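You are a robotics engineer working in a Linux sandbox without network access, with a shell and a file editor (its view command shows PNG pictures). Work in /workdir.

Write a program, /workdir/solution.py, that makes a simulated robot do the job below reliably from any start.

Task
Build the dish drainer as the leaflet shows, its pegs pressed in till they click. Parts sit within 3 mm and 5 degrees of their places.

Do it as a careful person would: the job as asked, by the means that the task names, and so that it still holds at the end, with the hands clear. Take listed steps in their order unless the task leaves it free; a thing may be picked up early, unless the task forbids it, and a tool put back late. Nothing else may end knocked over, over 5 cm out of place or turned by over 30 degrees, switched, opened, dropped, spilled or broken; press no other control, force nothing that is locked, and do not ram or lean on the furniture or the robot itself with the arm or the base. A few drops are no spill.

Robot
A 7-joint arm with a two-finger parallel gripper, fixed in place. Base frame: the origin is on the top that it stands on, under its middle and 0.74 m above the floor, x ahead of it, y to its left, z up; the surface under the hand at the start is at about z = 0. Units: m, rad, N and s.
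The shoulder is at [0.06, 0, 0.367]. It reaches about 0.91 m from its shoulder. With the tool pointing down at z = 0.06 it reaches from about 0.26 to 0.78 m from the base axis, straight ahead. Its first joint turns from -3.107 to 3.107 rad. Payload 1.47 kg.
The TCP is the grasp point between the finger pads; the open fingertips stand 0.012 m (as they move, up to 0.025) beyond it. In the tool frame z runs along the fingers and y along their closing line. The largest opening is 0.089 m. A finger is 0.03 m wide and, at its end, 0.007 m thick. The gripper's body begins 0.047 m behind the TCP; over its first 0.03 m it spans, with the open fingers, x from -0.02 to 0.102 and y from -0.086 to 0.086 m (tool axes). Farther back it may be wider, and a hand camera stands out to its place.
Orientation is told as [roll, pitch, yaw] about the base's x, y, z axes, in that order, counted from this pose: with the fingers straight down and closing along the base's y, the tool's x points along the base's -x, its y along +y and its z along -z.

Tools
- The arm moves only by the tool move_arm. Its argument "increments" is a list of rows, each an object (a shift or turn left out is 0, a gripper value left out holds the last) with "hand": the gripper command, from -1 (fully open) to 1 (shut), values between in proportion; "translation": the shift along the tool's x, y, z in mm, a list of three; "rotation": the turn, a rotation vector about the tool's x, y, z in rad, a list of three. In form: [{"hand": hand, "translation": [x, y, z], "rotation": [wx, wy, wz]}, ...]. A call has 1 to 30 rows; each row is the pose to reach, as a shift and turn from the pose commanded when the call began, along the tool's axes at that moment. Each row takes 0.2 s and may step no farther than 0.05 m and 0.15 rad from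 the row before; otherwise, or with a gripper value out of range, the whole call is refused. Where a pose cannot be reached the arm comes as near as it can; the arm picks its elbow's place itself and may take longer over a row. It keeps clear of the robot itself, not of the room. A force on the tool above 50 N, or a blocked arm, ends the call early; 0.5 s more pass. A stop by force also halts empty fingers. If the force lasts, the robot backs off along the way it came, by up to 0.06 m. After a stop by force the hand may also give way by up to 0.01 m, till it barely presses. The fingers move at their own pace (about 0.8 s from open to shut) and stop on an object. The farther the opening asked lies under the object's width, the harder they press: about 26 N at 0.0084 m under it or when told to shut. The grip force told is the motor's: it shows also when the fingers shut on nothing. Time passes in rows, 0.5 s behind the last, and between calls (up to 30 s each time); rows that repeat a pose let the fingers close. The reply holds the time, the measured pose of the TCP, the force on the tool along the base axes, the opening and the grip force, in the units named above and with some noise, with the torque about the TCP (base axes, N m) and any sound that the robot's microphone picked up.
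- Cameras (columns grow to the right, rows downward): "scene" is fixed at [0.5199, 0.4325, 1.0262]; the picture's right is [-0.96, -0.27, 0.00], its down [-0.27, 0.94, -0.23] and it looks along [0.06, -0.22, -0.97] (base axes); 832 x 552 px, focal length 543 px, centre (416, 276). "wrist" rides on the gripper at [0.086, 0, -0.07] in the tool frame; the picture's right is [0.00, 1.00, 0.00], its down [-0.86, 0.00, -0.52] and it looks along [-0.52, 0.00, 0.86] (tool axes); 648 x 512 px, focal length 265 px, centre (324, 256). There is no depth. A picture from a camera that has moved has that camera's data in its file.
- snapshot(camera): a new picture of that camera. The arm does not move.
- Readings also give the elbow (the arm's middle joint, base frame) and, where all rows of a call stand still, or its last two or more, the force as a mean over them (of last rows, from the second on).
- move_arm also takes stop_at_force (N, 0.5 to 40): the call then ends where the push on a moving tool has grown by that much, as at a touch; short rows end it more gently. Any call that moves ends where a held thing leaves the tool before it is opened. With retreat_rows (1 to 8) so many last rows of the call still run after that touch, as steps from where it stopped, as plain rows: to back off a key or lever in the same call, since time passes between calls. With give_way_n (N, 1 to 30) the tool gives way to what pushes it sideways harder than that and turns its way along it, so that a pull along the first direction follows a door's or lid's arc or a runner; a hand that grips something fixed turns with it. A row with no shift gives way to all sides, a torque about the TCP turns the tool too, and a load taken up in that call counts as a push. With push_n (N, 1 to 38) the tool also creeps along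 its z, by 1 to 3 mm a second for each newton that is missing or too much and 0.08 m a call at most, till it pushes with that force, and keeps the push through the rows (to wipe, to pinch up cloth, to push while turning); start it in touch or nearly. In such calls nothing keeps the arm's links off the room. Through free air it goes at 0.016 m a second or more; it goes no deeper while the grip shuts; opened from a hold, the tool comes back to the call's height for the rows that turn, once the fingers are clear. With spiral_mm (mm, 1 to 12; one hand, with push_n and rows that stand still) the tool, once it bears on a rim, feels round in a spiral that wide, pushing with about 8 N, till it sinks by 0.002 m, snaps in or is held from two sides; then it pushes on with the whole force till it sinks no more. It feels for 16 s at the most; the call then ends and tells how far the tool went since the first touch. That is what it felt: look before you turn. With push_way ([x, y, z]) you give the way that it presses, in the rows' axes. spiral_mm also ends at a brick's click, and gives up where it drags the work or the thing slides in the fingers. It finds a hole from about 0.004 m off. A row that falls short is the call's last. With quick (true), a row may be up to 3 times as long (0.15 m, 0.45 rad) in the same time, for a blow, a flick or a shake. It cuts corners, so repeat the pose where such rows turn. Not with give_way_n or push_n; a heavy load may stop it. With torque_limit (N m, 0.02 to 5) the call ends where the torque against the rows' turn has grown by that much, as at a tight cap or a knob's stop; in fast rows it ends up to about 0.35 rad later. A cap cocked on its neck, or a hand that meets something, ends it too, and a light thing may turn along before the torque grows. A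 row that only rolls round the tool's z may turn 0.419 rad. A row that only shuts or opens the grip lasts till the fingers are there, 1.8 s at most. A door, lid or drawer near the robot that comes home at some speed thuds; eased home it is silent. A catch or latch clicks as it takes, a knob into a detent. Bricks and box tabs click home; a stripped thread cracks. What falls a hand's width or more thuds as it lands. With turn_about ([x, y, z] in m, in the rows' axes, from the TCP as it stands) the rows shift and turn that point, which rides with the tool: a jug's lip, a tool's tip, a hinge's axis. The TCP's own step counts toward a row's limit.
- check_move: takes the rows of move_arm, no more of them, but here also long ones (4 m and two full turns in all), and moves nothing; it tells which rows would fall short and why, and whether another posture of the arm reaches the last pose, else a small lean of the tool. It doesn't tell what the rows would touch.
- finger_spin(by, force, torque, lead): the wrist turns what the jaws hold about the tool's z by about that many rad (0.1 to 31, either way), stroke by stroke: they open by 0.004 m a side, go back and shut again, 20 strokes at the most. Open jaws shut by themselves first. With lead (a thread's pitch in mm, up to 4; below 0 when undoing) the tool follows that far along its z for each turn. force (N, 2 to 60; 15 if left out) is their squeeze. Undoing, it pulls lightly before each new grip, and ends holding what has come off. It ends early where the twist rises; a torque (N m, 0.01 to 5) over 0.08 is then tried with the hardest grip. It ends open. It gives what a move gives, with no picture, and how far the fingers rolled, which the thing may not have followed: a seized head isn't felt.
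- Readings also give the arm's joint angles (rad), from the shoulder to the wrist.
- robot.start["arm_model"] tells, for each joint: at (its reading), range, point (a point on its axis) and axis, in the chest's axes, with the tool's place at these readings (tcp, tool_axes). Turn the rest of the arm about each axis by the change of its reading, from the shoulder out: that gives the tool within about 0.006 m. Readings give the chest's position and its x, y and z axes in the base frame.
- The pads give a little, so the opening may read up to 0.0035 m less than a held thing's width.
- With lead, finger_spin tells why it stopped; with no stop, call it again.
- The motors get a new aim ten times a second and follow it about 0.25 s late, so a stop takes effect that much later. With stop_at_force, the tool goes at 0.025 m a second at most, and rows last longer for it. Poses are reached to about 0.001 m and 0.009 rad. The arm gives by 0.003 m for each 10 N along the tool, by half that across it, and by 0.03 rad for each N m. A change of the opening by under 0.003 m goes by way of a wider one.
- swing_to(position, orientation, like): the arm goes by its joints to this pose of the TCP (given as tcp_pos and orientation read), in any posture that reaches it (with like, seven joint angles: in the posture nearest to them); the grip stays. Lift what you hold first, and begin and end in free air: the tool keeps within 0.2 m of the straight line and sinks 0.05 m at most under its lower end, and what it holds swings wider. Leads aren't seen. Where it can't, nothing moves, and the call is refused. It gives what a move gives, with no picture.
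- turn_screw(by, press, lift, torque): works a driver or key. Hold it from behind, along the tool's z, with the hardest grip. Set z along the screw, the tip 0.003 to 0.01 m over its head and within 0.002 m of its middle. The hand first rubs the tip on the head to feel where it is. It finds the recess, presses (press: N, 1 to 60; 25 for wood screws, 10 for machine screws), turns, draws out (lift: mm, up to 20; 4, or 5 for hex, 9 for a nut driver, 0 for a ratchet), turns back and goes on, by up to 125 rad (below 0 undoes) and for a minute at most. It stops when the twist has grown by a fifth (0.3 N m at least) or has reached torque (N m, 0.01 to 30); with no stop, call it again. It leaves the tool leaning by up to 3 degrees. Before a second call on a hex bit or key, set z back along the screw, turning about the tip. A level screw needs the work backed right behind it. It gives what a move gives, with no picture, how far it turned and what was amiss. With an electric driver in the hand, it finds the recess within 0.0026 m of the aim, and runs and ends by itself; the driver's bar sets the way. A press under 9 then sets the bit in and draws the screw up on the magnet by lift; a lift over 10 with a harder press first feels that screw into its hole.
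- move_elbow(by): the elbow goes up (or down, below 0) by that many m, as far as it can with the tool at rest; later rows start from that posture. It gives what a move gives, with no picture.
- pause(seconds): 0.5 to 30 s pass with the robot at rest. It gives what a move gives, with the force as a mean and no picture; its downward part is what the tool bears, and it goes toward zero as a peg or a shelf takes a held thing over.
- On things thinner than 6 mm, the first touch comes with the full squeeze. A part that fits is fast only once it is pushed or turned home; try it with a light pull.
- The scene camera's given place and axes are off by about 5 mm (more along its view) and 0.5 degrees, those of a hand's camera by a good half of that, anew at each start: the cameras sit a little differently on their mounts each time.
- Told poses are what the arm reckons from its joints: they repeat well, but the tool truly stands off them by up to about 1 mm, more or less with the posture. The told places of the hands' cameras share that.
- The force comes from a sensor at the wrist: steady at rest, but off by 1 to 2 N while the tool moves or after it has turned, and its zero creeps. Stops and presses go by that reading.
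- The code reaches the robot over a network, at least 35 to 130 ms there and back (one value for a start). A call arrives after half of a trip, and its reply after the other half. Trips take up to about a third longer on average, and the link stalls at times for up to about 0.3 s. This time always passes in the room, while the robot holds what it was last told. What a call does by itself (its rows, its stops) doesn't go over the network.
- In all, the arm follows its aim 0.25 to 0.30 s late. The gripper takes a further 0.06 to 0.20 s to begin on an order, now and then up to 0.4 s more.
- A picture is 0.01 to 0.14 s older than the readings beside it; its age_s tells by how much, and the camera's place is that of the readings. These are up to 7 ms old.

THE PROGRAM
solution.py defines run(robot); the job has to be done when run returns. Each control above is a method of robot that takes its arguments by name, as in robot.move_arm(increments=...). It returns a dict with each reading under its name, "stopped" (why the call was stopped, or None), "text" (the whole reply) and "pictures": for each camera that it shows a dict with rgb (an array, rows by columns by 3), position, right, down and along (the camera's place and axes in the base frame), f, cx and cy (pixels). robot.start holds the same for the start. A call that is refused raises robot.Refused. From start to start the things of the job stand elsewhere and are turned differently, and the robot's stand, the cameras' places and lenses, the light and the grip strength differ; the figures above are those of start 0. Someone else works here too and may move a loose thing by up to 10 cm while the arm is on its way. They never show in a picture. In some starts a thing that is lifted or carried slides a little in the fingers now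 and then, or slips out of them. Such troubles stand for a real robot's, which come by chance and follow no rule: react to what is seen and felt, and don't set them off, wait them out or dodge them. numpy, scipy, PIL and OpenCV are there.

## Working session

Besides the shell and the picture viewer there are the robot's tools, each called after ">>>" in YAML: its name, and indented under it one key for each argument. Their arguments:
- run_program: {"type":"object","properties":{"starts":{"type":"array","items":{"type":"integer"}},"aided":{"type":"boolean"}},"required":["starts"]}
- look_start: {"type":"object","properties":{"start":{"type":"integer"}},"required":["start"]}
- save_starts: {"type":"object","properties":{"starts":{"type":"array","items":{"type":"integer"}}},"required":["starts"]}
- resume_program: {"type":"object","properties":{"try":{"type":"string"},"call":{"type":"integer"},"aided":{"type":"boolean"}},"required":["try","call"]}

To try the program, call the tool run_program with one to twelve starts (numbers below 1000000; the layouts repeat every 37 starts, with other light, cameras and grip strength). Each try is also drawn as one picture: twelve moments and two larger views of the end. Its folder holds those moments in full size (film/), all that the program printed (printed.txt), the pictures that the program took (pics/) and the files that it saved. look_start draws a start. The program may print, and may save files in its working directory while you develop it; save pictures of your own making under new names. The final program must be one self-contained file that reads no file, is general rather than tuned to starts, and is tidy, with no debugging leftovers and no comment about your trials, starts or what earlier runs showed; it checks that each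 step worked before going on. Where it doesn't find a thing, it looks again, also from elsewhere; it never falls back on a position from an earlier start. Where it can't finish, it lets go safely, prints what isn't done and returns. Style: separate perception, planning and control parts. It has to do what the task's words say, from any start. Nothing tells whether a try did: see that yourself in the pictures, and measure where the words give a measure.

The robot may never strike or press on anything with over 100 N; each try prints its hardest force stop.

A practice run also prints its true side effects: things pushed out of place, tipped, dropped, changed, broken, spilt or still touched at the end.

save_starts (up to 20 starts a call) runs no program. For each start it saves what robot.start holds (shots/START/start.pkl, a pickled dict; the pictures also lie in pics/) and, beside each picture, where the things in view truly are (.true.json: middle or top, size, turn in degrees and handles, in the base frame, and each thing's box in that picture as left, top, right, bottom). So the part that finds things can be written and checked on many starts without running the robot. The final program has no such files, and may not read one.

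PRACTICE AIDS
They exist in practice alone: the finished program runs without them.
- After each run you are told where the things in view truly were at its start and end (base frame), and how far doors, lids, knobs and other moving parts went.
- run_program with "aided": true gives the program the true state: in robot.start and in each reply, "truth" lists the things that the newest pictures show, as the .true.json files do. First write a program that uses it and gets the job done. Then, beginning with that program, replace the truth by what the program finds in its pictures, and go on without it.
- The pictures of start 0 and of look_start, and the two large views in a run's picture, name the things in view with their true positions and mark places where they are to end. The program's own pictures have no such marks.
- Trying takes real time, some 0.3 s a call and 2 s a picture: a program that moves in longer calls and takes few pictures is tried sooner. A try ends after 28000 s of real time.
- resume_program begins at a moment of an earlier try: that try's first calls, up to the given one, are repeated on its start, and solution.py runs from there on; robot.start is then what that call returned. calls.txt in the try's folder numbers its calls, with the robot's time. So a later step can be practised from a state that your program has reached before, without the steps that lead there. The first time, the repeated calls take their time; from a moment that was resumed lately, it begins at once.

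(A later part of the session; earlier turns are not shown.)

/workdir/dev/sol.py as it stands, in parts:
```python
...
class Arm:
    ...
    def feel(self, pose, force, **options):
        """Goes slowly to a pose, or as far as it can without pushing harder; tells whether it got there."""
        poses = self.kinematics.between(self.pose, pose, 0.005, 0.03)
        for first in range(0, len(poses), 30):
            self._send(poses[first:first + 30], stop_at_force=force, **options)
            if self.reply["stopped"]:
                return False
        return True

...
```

```bash
cd /workdir/runs/009_start0; ls; wc -l log.txt; grep -v '   \. ' log.txt | cut -c1-230 | head -130
```

```text
calls.txt
dump.pkl
film
film.png
log.txt
pics
printed.txt
solution.py
704 log.txt
 34.8 c19 cpu  2 CALIB True [529.3, 130.2, 21.6] [0.0, 0.0, 0.0] mount [2.0, -2.3, 2.2] [-0.0, -0.2, -0.2]
 34.8 c19 cpu 16 FOUND e0 {}
 34.8 c19 cpu 16       peg 0.77 [313.0, 282.0, 53.0] err [-0.9, 0.2, -1.3] tilt 0.7/0
 34.8 c19 cpu 16       peg 0.77 [256.0, 282.0, 52.0] err [-0.1, -0.5, -1.8] tilt 1.1/0
 34.8 c19 cpu 16       peg 0.73 [371.0, 282.0, 53.0] err [-0.7, 0.2, -1.3] tilt 0.5/0
 34.8 c19 cpu 16       peg 0.73 [197.0, 282.0, 53.0] err [-0.7, -0.1, -1.1] tilt 0.5/0
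 34.8 c19 cpu 16       peg 0.72 [430.0, 282.0, 52.0] err [-0.4, 0.2, -1.5] tilt 0.3/0
 34.8 c19 cpu 16       pot 0.67 [197.0, 105.0, 55.0] err [-0.6, 0.1, -0.8] tilt 0.6/0
 34.8 c19 cpu 16       fin 0.80 [734.0, 145.0, 47.0] err [-0.5, 0.2, -1.1] tilt 0.2/0
 34.8 c19 cpu 16       fin 0.79 [768.0, 145.0, 47.0] err [-0.4, 0.3, -1.2] tilt 0.1/0
 34.8 c19 cpu 16       fin 0.80 [802.0, 145.0, 46.0] err [-0.1, 0.3, -1.5] tilt 0.4/0
 34.8 c19 cpu 16       fin 0.87 [836.0, 145.0, 48.0] err [-0.3, 0.5, -0.5] tilt 0.4/0
 34.8 c19 cpu 16       fin 0.87 [870.0, 145.0, 47.0] err [-0.3, 0.5, -0.6] tilt 0.4/0
 34.8 c19 cpu 16       rail 0.79 [329.0, 130.0, 21.0] err [-0.8, 0.0, -0.9] tilt 1.3/0
 34.8 c19 cpu 16       rail 0.78 [271.0, 130.0, 21.0] err [-0.7, -0.1, -0.7] tilt 0.6/0
 34.8 c19 cpu 16 FOUND e1 {}
 34.8 c19 cpu 16 PLAN e2 rail [329.0, 130.0, 21.0] hold [0.0, 0.0, 31.0] depth 22 cant 0 open 38 pick (270, [0.0, 1.0]) place (180, [0.0, 0.0])
 54.5 c21 cpu 17 REFIT e3 take rail 0.78 d [0.9, -0.4, 0.1] [-0.7, 0.1, -0.0] err [0.1, -0.4, -0.7] tilt 0.7/0
 65.0 c28 cpu 17 REFIT e4 measure_in_hand rail 0.78 d [0.6, -0.5, 0.2] [-0.1, 0.0, 0.1] err [-0.1, 0.3, -0.7] tilt 0.4/0
 65.0 c28 cpu 17 base 0.64 [529.5, 129.9, 22.1] [0.0, 0.0, 0.0]
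 70.8 c32 cpu 17 INSERT True [0.3, -0.6, -0.7] clicked False
 73.5 c35 cpu 17 base 0.69 [529.2, 130.1, 22.1] [0.0, 0.0, 0.0]
 73.5 c35 cpu 17 REFIT e5 seat_part rail 0.80 d [0.4, -0.6, 0.1] [0.1, -0.0, 0.0] err [-0.3, -0.4, -0.8] tilt 0.1/0
 73.5 c35 cpu 18 PLAN e6 rail [271.0, 130.0, 21.0] hold [51.0, 0.0, 31.0] depth 22 cant 0 open 38 pick (90, [-0.0, 1.0]) place (180, [0.0, 0.0])
 78.3 c37 cpu 18 REFIT e7 take rail 0.85 d [0.1, 0.4, 0.0] [-0.3, 0.3, 0.0] err [-0.6, 0.3, -0.7] tilt 0.5/0
 87.2 c43 cpu 18 PRINT rails: the part slipped out of the fingers
118.7 c61 cpu 19 base 0.73 [529.1, 130.2, 21.7] [0.0, 0.0, 0.0]
118.7 c61 cpu 25 FOUND e8 {}
118.7 c61 cpu 25       peg 0.81 [313.0, 282.0, 53.0] err [-0.9, 0.1, -1.4] tilt 0.5/0
118.7 c61 cpu 25       peg 0.85 [255.0, 282.0, 52.0] err [-0.6, -0.4, -1.6] tilt 0.3/0
118.7 c61 cpu 25       peg 0.76 [371.0, 282.0, 53.0] err [-0.9, 0.2, -1.5] tilt 0.5/0
118.7 c61 cpu 25       peg 0.83 [197.0, 282.0, 53.0] err [-0.6, -0.4, -1.5] tilt 0.2/0
118.7 c61 cpu 25       peg 0.73 [429.0, 282.0, 52.0] err [-0.6, 0.1, -1.8] tilt 0.1/0
118.7 c61 cpu 25       pot 0.69 [197.0, 105.0, 55.0] err [-0.5, 0.3, -0.8] tilt 0.4/0
118.7 c61 cpu 25       fin 0.85 [733.0, 145.0, 47.0] err [-0.7, 0.3, -1.1] tilt 0.1/0
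118.7 c61 cpu 25       fin 0.84 [767.0, 145.0, 47.0] err [-0.6, 0.4, -1.1] tilt 0.2/0
118.7 c61 cpu 25       fin 0.87 [801.0, 145.0, 47.0] err [-0.5, 0.5, -1.3] tilt 0.3/0
118.7 c61 cpu 25       fin 0.87 [835.0, 145.0, 47.0] err [-0.5, 0.5, -1.5] tilt 0.2/0
118.7 c61 cpu 25       fin 0.89 [870.0, 145.0, 46.0] err [-0.4, 0.4, -1.7] tilt 0.0/0
118.7 c61 cpu 25       rail 0.80 [570.0, 59.0, 36.0] err [-0.4, -0.3, -0.9] tilt 0.5/0
118.7 c61 cpu 25       rail 0.78 [271.0, 137.0, 21.0] err [-1.2, 0.1, -0.7] tilt 0.7/0
118.7 c61 cpu 25 FOUND e9 {}
118.7 c61 cpu 26 PLAN e10 rail [271.0, 137.0, 21.0] hold [34.0, 0.0, 31.0] depth 22 cant 0 open 38 pick (270, [-0.0, 1.0]) place (180, [0.0, 0.0])
131.0 c63 cpu 26 REFIT e11 take rail 0.82 d [0.6, -0.0, 0.0] [-0.4, -0.1, -0.1] err [-0.6, 0.1, -0.7] tilt 0.4/0
141.8 c70 cpu 27 REFIT e12 measure_in_hand rail 0.78 d [0.2, -0.3, 0.5] [-0.1, 0.1, 0.0] err [-0.5, 0.4, -0.9] tilt 0.3/1
141.8 c70 cpu 27 base 0.52 [529.5, 130.0, 22.1] [0.0, 0.0, 0.0]
147.9 c74 cpu 27 INSERT True [-0.4, -0.8, -0.1] clicked False
150.4 c77 cpu 27 base 0.59 [529.1, 130.0, 22.0] [0.0, 0.0, 0.1]
150.4 c77 cpu 27 REFIT e13 seat_part rail 0.82 d [-0.4, -0.7, 0.1] [0.4, -0.1, 0.1] err [-1.4, 0.4, -0.9] tilt 0.4/0
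162.9 c83 cpu 28 base 0.68 [529.4, 130.3, 22.0] [0.0, 0.0, 0.1]
162.9 c83 cpu 28 INSPECT rail[0.3, -0.3, 0.7]/0.6 rail[-0.5, -0.8, 0.5]/0.2
162.9 c83 cpu 28 PLAN e14 fin [733.0, 145.0, 47.0] hold [0.0, 0.0, 64.0] depth 30 cant 0 open 17 pick (270, [0.0, -0.0]) place (270, [0.0, 0.0])
167.4 c85 cpu 28 REFIT e15 take fin 0.84 d [0.8, -0.5, -0.0] [-0.0, 0.1, 0.1] err [0.1, -0.2, -1.2] tilt 0.1/0
178.1 c92 cpu 29 REFIT e16 measure_in_hand fin 0.59 d [-0.0, -0.0, 0.5] [0.7, -0.1, -0.0] err [-0.2, -0.3, -1.0] tilt 0.9/0
178.1 c92 cpu 29 base 0.60 [529.5, 130.0, 22.0] [0.0, 0.0, 0.0]
182.0 c95 cpu 29 INSERT True [0.3, 0.2, 0.9] clicked False
184.4 c98 cpu 29 base 0.64 [529.7, 130.0, 21.9] [0.0, 0.0, 0.0]
184.4 c98 cpu 29 REFIT e17 seat_part fin 0.88 d [0.0, -0.1, 0.2] [0.1, -0.4, 0.1] err [0.7, -0.2, -1.2] tilt 0.4/0
184.4 c98 cpu 29 PLAN e18 fin [767.0, 145.0, 47.0] hold [0.0, -20.0, 64.0] depth 30 cant 0 open 17 pick (270, [-0.0, -0.0]) place (270, [0.0, 0.0])
187.9 c100 cpu 30 REFIT e19 take fin 0.86 d [0.7, -0.3, -0.0] [-0.0, 0.1, 0.1] err [0.1, 0.1, -1.2] tilt 0.1/0
198.6 c107 cpu 30 REFIT e20 measure_in_hand fin 0.69 d [-0.1, 0.3, -1.1] [-0.3, -0.4, -0.1] err [-0.5, 0.3, -2.8] tilt 0.5/0
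198.6 c107 cpu 30 base 0.68 [529.5, 130.1, 22.1] [0.0, 0.0, 0.0]
201.6 c109 cpu 30 INSERT True [0.2, -0.1, -0.2] clicked False
203.8 c112 cpu 30 base 0.72 [529.7, 130.1, 21.8] [0.0, 0.0, 0.0]
203.8 c112 cpu 30 REFIT e21 seat_part fin 0.86 d [-0.3, -0.1, -2.8] [-2.4, 0.2, 0.3] err [-0.7, -0.0, -4.2] tilt 2.4/0
203.8 c112 cpu 30 PRINT fins: the fin is not seated
236.6 c130 cpu 32 base 0.72 [529.2, 130.2, 21.6] [0.0, 0.0, 0.0]
236.6 c130 cpu 33 FOUND e22 {}
236.6 c130 cpu 33       peg 0.81 [314.0, 282.0, 53.0] err [-0.4, -0.2, -1.4] tilt 0.1/0
236.6 c130 cpu 33       peg 0.87 [256.0, 282.0, 52.0] err [-0.3, -0.4, -1.5] tilt 0.4/0
236.6 c130 cpu 33       peg 0.76 [371.0, 282.0, 52.0] err [-0.5, -0.1, -1.6] tilt 0.0/0
236.6 c130 cpu 33       peg 0.84 [198.0, 282.0, 53.0] err [-0.3, -0.4, -1.5] tilt 0.4/0
236.6 c130 cpu 33       peg 0.74 [429.0, 282.0, 52.0] err [-0.6, 0.0, -1.7] tilt 0.0/0
236.6 c130 cpu 33       pot 0.84 [198.0, 105.0, 55.0] err [-0.4, 0.1, -0.6] tilt 0.7/0
236.6 c130 cpu 33       fin 0.50 [501.0, 99.0, 65.0] err [-0.1, 0.1, -1.0] tilt 0.3/0
236.6 c130 cpu 33       fin 0.68 [535.0, 99.0, 65.0] err [-1.1, 0.2, -1.0] tilt 0.1/0
236.6 c130 cpu 33       fin 0.83 [802.0, 145.0, 46.0] err [-0.2, 0.4, -2.0] tilt 0.3/0
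236.6 c130 cpu 33       fin 0.86 [836.0, 146.0, 47.0] err [-0.4, 0.5, -1.0] tilt 0.5/0
236.6 c130 cpu 33       fin 0.88 [870.0, 146.0, 47.0] err [-0.3, 0.6, -1.3] tilt 0.3/0
236.6 c130 cpu 33       rail 0.78 [569.0, 59.0, 36.0] err [-0.8, 0.6, -1.1] tilt 0.4/0
236.6 c130 cpu 33       rail 0.80 [569.0, 139.0, 36.0] err [-1.1, -0.2, -1.2] tilt 0.2/0
236.6 c130 cpu 33 FOUND e23 {}
236.6 c130 cpu 34 PLAN e24 fin [802.0, 145.0, 46.0] hold [0.0, 0.0, 73.0] depth 21 cant -8 open 20 pick (270, [0.0, -8.0]) place (270, [0.0, 0.0])
244.4 c132 cpu 34 REFIT e25 take fin 0.75 d [0.2, -1.0, 0.0] [0.0, 0.6, -0.2] err [0.0, -0.5, -1.9] tilt 0.2/0
255.1 c139 cpu 34 REFIT e26 measure_in_hand fin 0.64 d [0.6, -1.8, -0.5] [-5.3, -0.4, 0.6] err [0.4, -3.2, -2.9] tilt 5.6/1
255.1 c139 cpu 34 base 0.59 [529.4, 129.8, 21.8] [0.0, 0.0, -0.0]
260.5 c142 cpu 34 INSERT False [1.1, 0.1, 3.8] clicked False
263.3 c145 cpu 35 REFIT e27 measure_in_hand fin 0.62 d [0.5, 1.1, -9.5] [9.1, -0.3, 0.5] err [1.5, -2.0, -12.9] tilt 9.3/5
263.3 c145 cpu 35 base 0.66 [529.7, 130.0, 22.1] [0.0, 0.0, -0.0]
267.2 c148 cpu 35 INSERT True [0.8, 0.9, 0.4] clicked False
269.4 c151 cpu 35 base 0.60 [529.4, 130.0, 22.3] [0.0, 0.0, -0.0]
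269.4 c151 cpu 35 REFIT e28 seat_part fin 0.87 d [0.1, -1.4, -1.2] [-5.9, 0.3, -0.3] err [-0.5, -0.5, -2.2] tilt 5.9/0
269.4 c151 cpu 35 PRINT fins: the fin is not seated
300.8 c169 cpu 36 base 0.69 [529.3, 130.2, 21.8] [0.0, 0.0, 0.0]
300.8 c169 cpu 37 FOUND e29 {}
300.8 c169 cpu 37       peg 0.80 [314.0, 282.0, 53.0] err [-0.5, -0.1, -1.3] tilt 0.1/0
300.8 c169 cpu 37       peg 0.87 [256.0, 282.0, 53.0] err [-0.3, -0.3, -1.4] tilt 0.4/0
300.8 c169 cpu 37       peg 0.76 [371.0, 282.0, 52.0] err [-0.6, -0.1, -1.5] tilt 0.2/0
300.8 c169 cpu 37       peg 0.84 [198.0, 282.0, 53.0] err [-0.5, -0.2, -1.3] tilt 0.3/0
300.8 c169 cpu 37       peg 0.75 [430.0, 282.0, 52.0] err [-0.4, 0.0, -1.7] tilt 0.2/0
300.8 c169 cpu 37       pot 0.85 [197.0, 105.0, 55.0] err [-0.7, 0.1, -0.8] tilt 0.7/0
300.8 c169 cpu 37       fin 0.54 [501.0, 99.0, 65.0] err [-0.8, -0.1, -1.0] tilt 0.1/0
300.8 c169 cpu 37       fin 0.68 [535.0, 99.0, 65.0] err [-0.8, -0.1, -0.8] tilt 0.2/0
300.8 c169 cpu 38       fin 0.54 [569.0, 98.0, 65.0] err [-0.7, 0.2, -0.9] tilt 0.2/0
300.8 c169 cpu 38       fin 0.81 [835.0, 145.0, 47.0] err [-0.6, 0.4, -1.0] tilt 0.2/0
300.8 c169 cpu 38       fin 0.85 [869.0, 145.0, 47.0] err [-0.8, 0.3, -0.5] tilt 0.3/0
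300.8 c169 cpu 38       rail 0.79 [569.0, 59.0, 36.0] err [-1.0, 0.6, -1.0] tilt 0.2/0
300.8 c169 cpu 38       rail 0.80 [570.0, 139.0, 36.0] err [-0.5, 0.7, -1.1] tilt 0.3/0
300.8 c169 cpu 38 FOUND e30 {}
300.8 c169 cpu 39 PLAN e31 fin [835.0, 145.0, 47.0] hold [0.0, -20.0, 79.0] depth 15 cant -16 open 22 pick (270, [-0.0, -16.0]) place (270, [0.0, 0.0])
309.8 c171 cpu 40 REFIT e32 take fin 0.77 d [1.0, -1.0, -0.1] [0.1, -0.0, -0.0] err [0.4, -0.6, -1.1] tilt 0.0/0
318.8 c177 cpu 40 REFIT e33 measure_in_hand fin 0.72 d [0.1, -4.1, -3.5] [-7.0, -0.5, 0.3] err [-0.3, -3.7, -2.3] tilt 6.9/1
318.8 c177 cpu 40 base 0.56 [529.5, 129.7, 22.4] [0.0, 0.0, -0.0]
324.9 c181 cpu 40 INSERT False [1.6, 0.5, 3.6] clicked False
327.7 c184 cpu 40 REFIT e34 measure_in_hand fin 0.72 d [0.0, 0.4, 0.3] [0.0, 0.0, 0.1] err [0.6, -3.5, -2.8] tilt 0.1/6
327.7 c184 cpu 40 base 0.57 [529.4, 129.9, 22.4] [0.0, 0.0, -0.0]
333.9 c188 cpu 40 INSERT False [1.5, 0.5, 4.0] clicked False
336.8 c191 cpu 40 REFIT e35 measure_in_hand fin 0.74 d [-0.5, 0.7, -7.1] [11.7, 0.2, -0.0] err [-0.7, -2.1, -9.5] tilt 11.8/6
336.8 c191 cpu 40 base 0.61 [529.3, 130.2, 22.3] [0.0, 0.0, -0.1]
340.4 c194 cpu 40 INSERT True [0.4, 0.6, -0.4] clicked False
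342.4 c197 cpu 41 base 0.57 [529.6, 130.1, 22.5] [0.0, 0.0, -0.0]
342.4 c197 cpu 41 REFIT e36 seat_part fin 0.89 d [0.3, -1.2, -2.8] [-1.0, 0.0, -0.1] err [-0.1, -0.2, -3.5] tilt 1.0/0
342.4 c197 cpu 41 PRINT fins: the fin is not seated
373.6 c215 cpu 42 base 0.70 [529.3, 130.3, 21.7] [0.0, 0.0, 0.0]
373.6 c215 cpu 43 FOUND e37 {}
373.6 c215 cpu 43       peg 0.80 [313.0, 282.0, 53.0] err [-0.6, -0.1, -1.4] tilt 0.2/0
373.6 c215 cpu 43       peg 0.86 [255.0, 282.0, 52.0] err [-0.5, -0.2, -1.5] tilt 0.3/0
373.6 c215 cpu 43       peg 0.76 [371.0, 282.0, 53.0] err [-0.7, -0.1, -1.5] tilt 0.3/0
373.6 c215 cpu 43       peg 0.85 [197.0, 282.0, 52.0] err [-0.7, -0.1, -1.5] tilt 0.3/0
373.6 c215 cpu 43       peg 0.73 [429.0, 282.0, 52.0] err [-0.6, 0.1, -1.7] tilt 0.2/0
```

View /workdir/runs/009_start0/film.png

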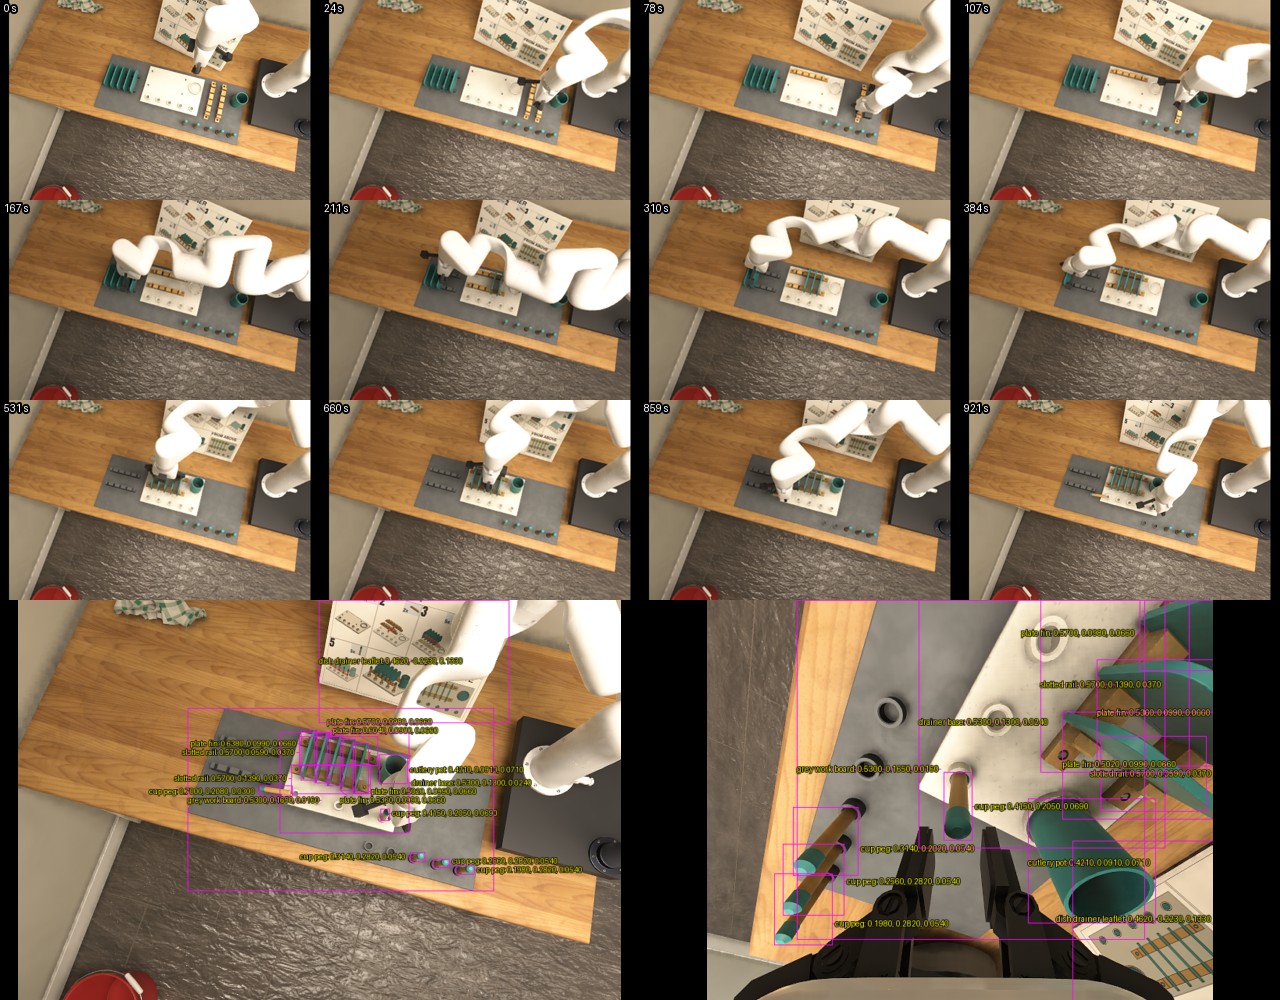

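```bash
cd /workdir/runs/009_start0; grep '   \. ' log.txt | head -100 | sed 's/cpu *[0-9]* *\. //; s/stop_at_force/sf/; s/the force on the tool changed by as much as was asked/FORCE/' | cut -c1-190
```

```text
  1.2 c1 move_ 3  [0.4584, 0.061, 0.3803] F [-0.2, 0.0, -0.3] w 0.0888 0.1 q [-1.03, 2.12, -0.52, 1.39, -2.53]
  5.0 c2 swing 0  [0.5799, 0.0499, 0.34] F [-1.4, 4.5, -3.6] w 0.0888 0.0 q [-0.02, 1.8, 0.01, 1.18, 0.09]
 10.0 c4 move_ 11  [0.7492, 0.1509, 0.215] F [-1.2, 4.7, -3.5] w 0.0888 0.0 q [0.0, 1.35, -0.08, 0.8, 0.28]
 14.3 c6 move_ 17  [0.7381, 0.1604, 0.1947] F [-1.0, 3.3, -3.0] w 0.0888 0.0 q [-0.27, 1.24, 0.21, 0.95, 1.71]
 17.7 c8 move_ 9  [0.5283, 0.1217, 0.1927] F [-0.5, 3.3, -2.3] w 0.0888 0.2 q [-0.53, 2.0, -0.27, 0.98, 2.14]
 19.8 c10 move_ 7  [0.3582, 0.1504, 0.2447] F [-0.8, 3.5, -2.6] w 0.0888 0.0 q [-0.46, 2.64, -0.23, 0.86, 2.21]
 24.0 c12 move_ 17  [0.3391, 0.1609, 0.244] F [-1.3, 4.4, -3.6] w 0.0888 0.1 q [-0.71, 2.66, -0.4, 0.92, 0.85]
 27.7 c14 move_ 15  [0.3585, 0.2403, 0.2442] F [-1.0, 3.1, -2.6] w 0.0888 0.0 q [-1.08, 2.47, -0.41, 0.89, -0.57]
 30.5 c16 move_ 10  [0.5482, 0.1812, 0.1939] F [-0.6, 3.4, -2.1] w 0.0888 0.0 q [-1.95, 2.13, -0.4, 0.65, -1.11]
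 34.8 c18 move_ 18  [0.5485, 0.1293, 0.2051] F [-1.4, 4.6, -3.8] w 0.0888 0.0 q [-2.35, 2.05, -0.36, 0.85, 0.52]
 54.5 c20 move_ 19  [0.3303, 0.1304, 0.0772] F [-1.2, 3.4, -2.6] w 0.0376 0.0 q [-2.36, 2.79, -0.68, 0.27, -0.64]
 55.8 c22 move_ 2  [0.3308, 0.1287, 0.0666] F [-1.2, 3.2, -2.7] w 0.0376 0.1 q [-2.46, 2.77, -0.86, 0.24, -0.51]
 56.6 c23 move_ 1  [0.3304, 0.13, 0.0664] F [-1.0, 3.2, -2.5] w 0.0376 0.0 q [-2.45, 2.76, -0.86, 0.24, -0.51]
 58.4 c24 move_ 6 {'sf': 10} [0.3302, 0.1291, 0.0378] F [-0.1, -0.1, 0.4] w 0.0376 0.1 q [-2.5, 2.67, -1.3, 0.29, -0.16]
 59.6 c25 move_ 1  [0.3301, 0.1289, 0.0377] F [0.0, 0.0, -0.2] w 0.0221 25.6 q [-2.5, 2.67, -1.3, 0.29, -0.16]
 61.4 c26 move_ 6 {'sf': 35} [0.3307, 0.1289, 0.0662] F [-0.3, 0.0, -0.8] w 0.0221 25.4 q [-2.26, 2.73, -1.1, 0.33, -0.33]
 65.0 c27 move_ 15  [0.5693, 0.0608, 0.0771] F [-0.8, 1.5, -1.9] w 0.0221 25.9 q [-2.5, 2.02, -0.7, 0.65, 0.59]
 66.2 c29 move_ 1  [0.5685, 0.0589, 0.0695] F [-0.7, 1.3, -1.9] w 0.0221 25.6 q [-2.52, 2.02, -0.71, 0.62, 0.6]
 67.0 c30 move_ 1  [0.5694, 0.0593, 0.068] F [-0.5, 1.3, -1.8] w 0.0221 25.8 q [-2.52, 2.01, -0.72, 0.64, 0.6]
 68.3 c31 move_ 4 {'sf': 8} [0.5695, 0.0588, 0.0623] F [-1.2, -0.9, 0.5] w 0.0221 25.9 q [-2.52, 2.01, -0.73, 0.62, 0.61] stopped in row 4: FORCE; the commanded pose now lies on the ro
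 70.8 c32 move_ 8 {'push_n': 12, 'spiral_mm': 4} [0.5692, 0.0587, 0.0521] F [-0.8, -0.2, 0.4] w 0.0221 25.8 q [-2.54, 2.0, -0.76, 0.61, 0.62] the tool went since the first touch: [-0.0003, -
 72.3 c33 move_ 1  [0.5694, 0.0587, 0.052] F [-0.3, -0.2, 0.2] w 0.0344 0.0 q [-2.54, 2.0, -0.76, 0.61, 0.62]
 73.5 c34 move_ 2  [0.5692, 0.0583, 0.0919] F [0.0, -0.2, 0.2] w 0.0344 0.0 q [-2.45, 2.03, -0.7, 0.68, 0.58]
 78.3 c36 move_ 17  [0.2716, 0.1814, 0.0775] F [0.5, -1.3, 1.1] w 0.0384 0.0 q [-2.36, 2.88, -0.61, 0.19, 2.7]
 79.5 c38 move_ 2  [0.2729, 0.1815, 0.0663] F [0.4, -1.2, 1.2] w 0.0384 0.0 q [-2.5, 2.83, -0.85, 0.19, 2.88]
 80.3 c39 move_ 1  [0.2715, 0.1812, 0.0663] F [0.4, -1.4, 1.2] w 0.0384 0.0 q [-2.5, 2.83, -0.91, 0.18, 2.94]
 81.7 c40 move_ 6 {'sf': 10} [0.2711, 0.1812, 0.0533] F [0.0, -0.2, 0.1] w 0.0384 0.0 q [-2.61, 2.79, -1.06, 0.18, 3.06] out of reach, approached as far as the arm can: row 4 (row 4: joint 1
 83.2 c41 move_ 1  [0.271, 0.1813, 0.0534] F [-0.4, 0.0, 0.4] w 0.0221 26.2 q [-2.61, 2.79, -1.06, 0.18, 3.06]
 85.0 c42 move_ 6 {'sf': 35} [0.2709, 0.1812, 0.0812] F [-0.2, 0.0, -0.6] w 0.0221 26.4 q [-2.19, 2.87, -0.69, 0.23, 2.77]
 87.2 c43 move_ 17  [0.353, 0.167, 0.0931] F [1.1, 0.3, -0.3] w 0.0 18.6 q [-2.15, 2.67, -0.76, 0.4, 2.14] stopped in row 8: the held thing left the tool; the commanded pose is now the measu
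 88.2 c44 move_ 1  [0.3505, 0.1669, 0.0922] F [-0.1, 0.8, -0.5] w 0.012 0.0 q [-2.15, 2.67, -0.76, 0.4, 2.14]
 90.4 c45 move_ 8 {'sf': 25} [0.351, 0.1668, 0.1325] F [0.0, 0.1, 0.1] w 0.012 0.1 q [-1.6, 2.71, -0.45, 0.48, 1.91]
 94.0 c46 move_ 14  [0.749, 0.1505, 0.212] F [0.2, 0.9, 0.1] w 0.0888 0.1 q [-2.16, 1.28, -1.0, 1.07, 0.7]
 98.3 c48 move_ 17  [0.7389, 0.1602, 0.1924] F [0.3, -0.7, 0.9] w 0.0888 0.1 q [-2.37, 1.22, -0.76, 1.06, 2.16]
100.9 c50 move_ 9  [0.5293, 0.1204, 0.1916] F [0.6, -0.7, 0.7] w 0.0888 0.0 q [-2.29, 1.95, -0.84, 1.25, 2.53]
103.2 c52 move_ 7  [0.36, 0.1495, 0.2425] F [0.1, -1.1, 0.6] w 0.0888 0.1 q [-2.28, 2.62, 0.48, 0.92, 1.65]
107.3 c54 move_ 17  [0.3389, 0.1604, 0.2422] F [-0.1, 0.4, -0.4] w 0.0888 0.1 q [-2.23, 2.65, 0.58, 0.99, 0.06]
111.5 c56 move_ 17  [0.3589, 0.2402, 0.2422] F [0.0, -0.6, 0.6] w 0.0888 0.0 q [-2.04, 2.46, 0.41, 0.9, -1.22]
114.3 c58 move_ 10  [0.5493, 0.1802, 0.191] F [0.4, -0.7, 0.8] w 0.0888 0.0 q [-2.29, 2.13, 0.18, 0.61, -1.53]
118.7 c60 move_ 18  [0.5492, 0.1306, 0.2018] F [-0.4, 0.7, -0.3] w 0.0888 0.1 q [-2.36, 2.06, -0.37, 0.83, 0.52]
131.0 c62 move_ 19  [0.2717, 0.1709, 0.0786] F [0.2, -1.1, 0.6] w 0.0376 0.1 q [-1.22, 2.82, 1.2, 0.46, -1.74]
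132.3 c64 move_ 2  [0.2724, 0.1713, 0.0666] F [0.2, -0.6, 0.6] w 0.0376 0.0 q [-1.09, 2.79, 1.32, 0.43, -1.82]
133.1 c65 move_ 1  [0.2721, 0.1714, 0.0667] F [0.1, -0.6, 0.7] w 0.0376 0.0 q [-1.09, 2.79, 1.32, 0.43, -1.82]
134.9 c66 move_ 6 {'sf': 10} [0.2719, 0.1709, 0.0379] F [0.0, -0.5, -0.3] w 0.0376 0.2 q [-0.9, 2.73, 1.54, 0.46, -1.99]
136.1 c67 move_ 1  [0.2719, 0.1708, 0.0378] F [-0.3, -0.2, -0.2] w 0.0221 25.7 q [-0.9, 2.73, 1.54, 0.46, -1.99]
137.9 c68 move_ 6 {'sf': 35} [0.2714, 0.1708, 0.0654] F [0.3, 0.0, -0.8] w 0.0221 26.2 q [-1.07, 2.8, 1.32, 0.43, -1.83]
141.8 c69 move_ 15  [0.6033, 0.1386, 0.0786] F [-0.2, 1.6, -1.8] w 0.0221 25.9 q [-1.07, 1.77, 1.16, 1.04, -0.41]
142.9 c71 move_ 1  [0.6033, 0.1388, 0.0694] F [-0.4, 1.4, -1.7] w 0.0221 26.0 q [-1.06, 1.76, 1.18, 1.03, -0.41]
143.7 c72 move_ 1  [0.6024, 0.14, 0.0677] F [-0.3, 1.4, -2.0] w 0.0221 25.9 q [-1.05, 1.76, 1.18, 1.02, -0.42]
145.0 c73 move_ 4 {'sf': 8} [0.604, 0.1386, 0.0624] F [-0.4, -0.6, 0.3] w 0.0221 25.5 q [-1.04, 1.76, 1.18, 1.01, -0.42] stopped in row 4: FORCE; the commanded pose now lies on the ro
147.9 c74 move_ 8 {'push_n': 12, 'spiral_mm': 4} [0.6028, 0.1385, 0.0526] F [1.5, -0.7, -0.3] w 0.0221 25.7 q [-1.02, 1.76, 1.19, 0.99, -0.43] the tool went since the first touch: [-0.0012, 
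149.4 c75 move_ 1  [0.6028, 0.1386, 0.0526] F [-0.2, -0.1, 0.0] w 0.0344 0.1 q [-1.02, 1.76, 1.19, 0.99, -0.43]
150.4 c76 move_ 2  [0.6025, 0.1386, 0.0924] F [0.2, -0.2, 0.2] w 0.0344 0.0 q [-1.07, 1.78, 1.12, 1.03, -0.4]
154.9 c78 move_ 17  [0.5797, 0.1297, 0.1914] F [0.8, -1.4, 1.3] w 0.0888 0.0 q [-1.42, 1.86, 1.14, 1.31, 1.13]
158.7 c80 move_ 15  [0.589, 0.15, 0.193] F [0.2, -0.2, 0.1] w 0.0888 0.0 q [-1.26, 1.81, 0.97, 1.19, -0.32]
162.9 c82 move_ 17  [0.4895, 0.191, 0.1916] F [0.6, -1.5, 1.2] w 0.0888 0.1 q [-1.24, 2.18, 0.7, 0.9, -1.65]
167.4 c84 move_ 11  [0.7332, 0.1447, 0.1291] F [0.2, -1.5, 1.1] w 0.0163 0.1 q [-0.82, 1.04, 0.81, 1.21, -1.68]
168.7 c86 move_ 2  [0.7339, 0.144, 0.1159] F [0.1, -1.3, 1.2] w 0.0163 0.0 q [-0.81, 1.04, 0.81, 1.19, -1.69]
169.5 c87 move_ 1  [0.7334, 0.1452, 0.1161] F [0.4, -1.4, 1.1] w 0.0163 0.0 q [-0.81, 1.02, 0.81, 1.2, -1.68]
171.7 c88 move_ 8 {'sf': 10} [0.7349, 0.1445, 0.0802] F [-0.2, 0.2, -0.1] w 0.0163 0.1 q [-0.81, 1.01, 0.85, 1.15, -1.7]
172.9 c89 move_ 1  [0.7346, 0.1445, 0.08] F [-1.1, 0.0, -0.2] w 0.0061 25.2 q [-0.8, 1.01, 0.85, 1.15, -1.7]
174.7 c90 move_ 6 {'sf': 35} [0.7351, 0.145, 0.1086] F [0.0, 0.0, -0.5] w 0.0061 25.1 q [-0.81, 1.02, 0.83, 1.19, -1.69]
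178.1 c91 move_ 13  [0.5009, 0.0987, 0.1279] F [0.0, 0.0, -0.5] w 0.0061 25.5 q [-1.08, 2.25, 0.86, 0.76, -1.95]
179.4 c93 move_ 2  [0.5018, 0.0995, 0.1169] F [-0.2, -0.3, -0.4] w 0.0061 25.1 q [-1.04, 2.25, 0.88, 0.74, -1.96]
180.2 c94 move_ 1  [0.502, 0.0999, 0.1181] F [0.1, -0.1, -0.5] w 0.0061 25.4 q [-1.04, 2.24, 0.87, 0.75, -1.95]
182.0 c95 move_ 5 {'sf': 8} [0.5019, 0.0997, 0.0985] F [0.4, -0.5, -0.4] w 0.0061 25.5 q [-0.98, 2.24, 0.92, 0.71, -1.98] stopped in row 5: FORCE; the commanded pose now lies on the ro
183.2 c96 move_ 1  [0.5019, 0.0996, 0.0984] F [0.0, 0.4, 0.2] w 0.0179 0.0 q [-0.98, 2.24, 0.92, 0.71, -1.98]
184.4 c97 move_ 3  [0.5015, 0.1002, 0.1469] F [-0.1, 0.1, 0.1] w 0.0179 0.0 q [-1.12, 2.25, 0.77, 0.78, -1.88]
187.9 c99 move_ 10  [0.7669, 0.1246, 0.1276] F [-0.1, -0.1, 0.0] w 0.0168 0.1 q [-0.79, 0.65, 0.79, 1.34, -1.61]
189.2 c101 move_ 2  [0.7684, 0.1267, 0.1172] F [-0.2, 0.1, 0.3] w 0.0168 0.1 q [-0.78, 0.66, 0.79, 1.31, -1.62]
190.0 c102 move_ 1  [0.7679, 0.1243, 0.1161] F [-0.2, 0.3, -0.2] w 0.0168 0.1 q [-0.78, 0.63, 0.79, 1.33, -1.6]
192.2 c103 move_ 8 {'sf': 10} [0.7681, 0.125, 0.0803] F [0.0, 0.3, 0.1] w 0.0168 0.0 q [-0.76, 0.59, 0.79, 1.28, -1.59]
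193.4 c104 move_ 1  [0.7681, 0.125, 0.0803] F [0.2, 0.1, 0.1] w 0.0061 25.3 q [-0.76, 0.59, 0.79, 1.28, -1.59]
195.2 c105 move_ 6 {'sf': 35} [0.7675, 0.1253, 0.1081] F [0.1, 0.0, -0.6] w 0.0061 25.3 q [-0.76, 0.63, 0.77, 1.31, -1.6]
198.6 c106 move_ 13  [0.5357, 0.079, 0.1278] F [0.2, 0.0, -0.3] w 0.0061 25.0 q [-1.01, 2.14, 0.84, 0.8, -1.98]
199.7 c108 move_ 1  [0.5363, 0.0783, 0.1194] F [0.2, -0.2, -0.4] w 0.0061 25.2 q [-0.98, 2.13, 0.86, 0.79, -2.0]
201.6 c109 move_ 5 {'sf': 8} [0.5364, 0.0783, 0.099] F [0.8, -1.0, -0.9] w 0.0061 25.5 q [-0.94, 2.12, 0.91, 0.78, -2.04]
202.6 c110 move_ 1  [0.5363, 0.0791, 0.0987] F [0.0, 0.0, -0.3] w 0.0179 0.1 q [-0.94, 2.12, 0.91, 0.78, -2.04]
203.8 c111 move_ 3  [0.5365, 0.0787, 0.1462] F [0.2, -0.1, -0.2] w 0.0179 0.1 q [-1.06, 2.13, 0.81, 0.85, -1.97]
205.1 c113 move_ 1  [0.5366, 0.0784, 0.1459] F [0.1, -0.1, -0.1] w 0.0301 0.0 q [-1.06, 2.13, 0.81, 0.85, -1.97]
207.3 c114 move_ 8 {'sf': 25} [0.5368, 0.0785, 0.1866] F [-0.1, 0.2, 0.1] w 0.0301 0.1 q [-1.16, 2.12, 0.7, 0.91, -1.91]
211.4 c115 move_ 17  [0.7494, 0.1492, 0.2118] F [-0.2, 1.1, -0.8] w 0.0888 0.2 q [-1.13, 1.29, 1.05, 1.08, -0.24]
215.8 c117 move_ 17  [0.7393, 0.1608, 0.1924] F [-0.1, 0.1, 0.4] w 0.0888 0.1 q [-1.23, 1.17, 1.15, 1.27, 1.35]
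218.4 c119 move_ 9  [0.5301, 0.12, 0.1912] F [0.3, 0.3, 0.5] w 0.0888 0.0 q [-1.49, 1.95, 0.88, 1.27, 1.35]
221.1 c121 move_ 7  [0.3592, 0.15, 0.2418] F [-0.3, 0.0, 0.2] w 0.0888 0.1 q [-1.98, 2.57, 0.85, 1.18, 1.36]
225.2 c123 move_ 17  [0.3399, 0.1603, 0.242] F [-0.5, 1.5, -1.0] w 0.0888 0.0 q [-2.19, 2.64, 0.62, 1.01, 0.03]
229.4 c125 move_ 17  [0.3597, 0.2401, 0.2417] F [-0.1, 0.1, -0.1] w 0.0888 0.0 q [-2.05, 2.47, 0.41, 0.89, -1.21]
232.2 c127 move_ 10  [0.5504, 0.1807, 0.1921] F [0.1, 0.1, 0.6] w 0.0888 0.0 q [-2.3, 2.13, 0.2, 0.62, -1.54]
236.6 c129 move_ 18  [0.5496, 0.1298, 0.2015] F [-0.5, 1.4, -1.1] w 0.0888 0.1 q [-2.37, 2.06, -0.36, 0.83, 0.51]
244.4 c131 move_ 19  [0.7934, 0.1458, 0.1267] F [-0.2, 0.2, 0.4] w 0.02 0.1 q [-2.17, 0.71, -1.05, 1.23, -1.08]
245.9 c133 move_ 2  [0.7967, 0.144, 0.1153] F [0.1, 0.3, 0.1] w 0.02 0.0 q [-2.16, 0.61, -1.07, 1.25, -1.12]
246.7 c134 move_ 1  [0.7966, 0.1445, 0.1153] F [0.1, 0.1, 0.3] w 0.02 0.1 q [-2.15, 0.6, -1.06, 1.25, -1.12]
248.6 c135 move_ 6 {'sf': 10} [0.7983, 0.1452, 0.0881] F [-0.2, 0.1, 0.1] w 0.02 0.0 q [-1.55, 0.5, -1.68, 1.39, -1.12]
249.8 c136 move_ 1  [0.7954, 0.1437, 0.0875] F [-5.7, -1.6, 0.7] w 0.0064 24.9 q [-1.55, 0.54, -1.67, 1.4, -1.11]
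251.7 c137 move_ 6 {'sf': 35} [0.7994, 0.1452, 0.1163] F [0.1, 0.4, -0.7] w 0.0061 25.1 q [-1.55, 0.52, -1.66, 1.43, -1.12]
255.1 c138 move_ 13  [0.5698, 0.0998, 0.137] F [0.4, 0.3, -0.4] w 0.0061 25.6 q [-1.54, 1.93, -1.55, 1.6, -0.58] the forearm leant on something, up to 18 N
256.4 c140 move_ 2  [0.5688, 0.0968, 0.1273] F [-0.1, 0.3, -0.8] w 0.0061 25.3 q [-1.55, 1.95, -1.54, 1.54, -0.62]
258.3 c141 move_ 5 {'sf': 8} [0.5697, 0.0961, 0.1114] F [0.5, -0.6, 1.1] w 0.0061 25.5 q [-1.58, 1.95, -1.56, 1.5, -0.63] stopped in row 5: FORCE; the commanded pose now lies on the ro
260.5 c142 move_ 8 {'push_n': 12} [0.5701, 0.0965, 0.1113] F [-1.4, -2.3, 11.5] w 0.0061 25.4 q [-1.58, 1.94, -1.56, 1.5, -0.62]
262.1 c143 move_ 5 {'sf': 35} [0.5686, 0.0966, 0.1275] F [-0.1, 0.0, -0.5] w 0.0061 25.1 q [-1.55, 1.94, -1.52, 1.53, -0.61]
```

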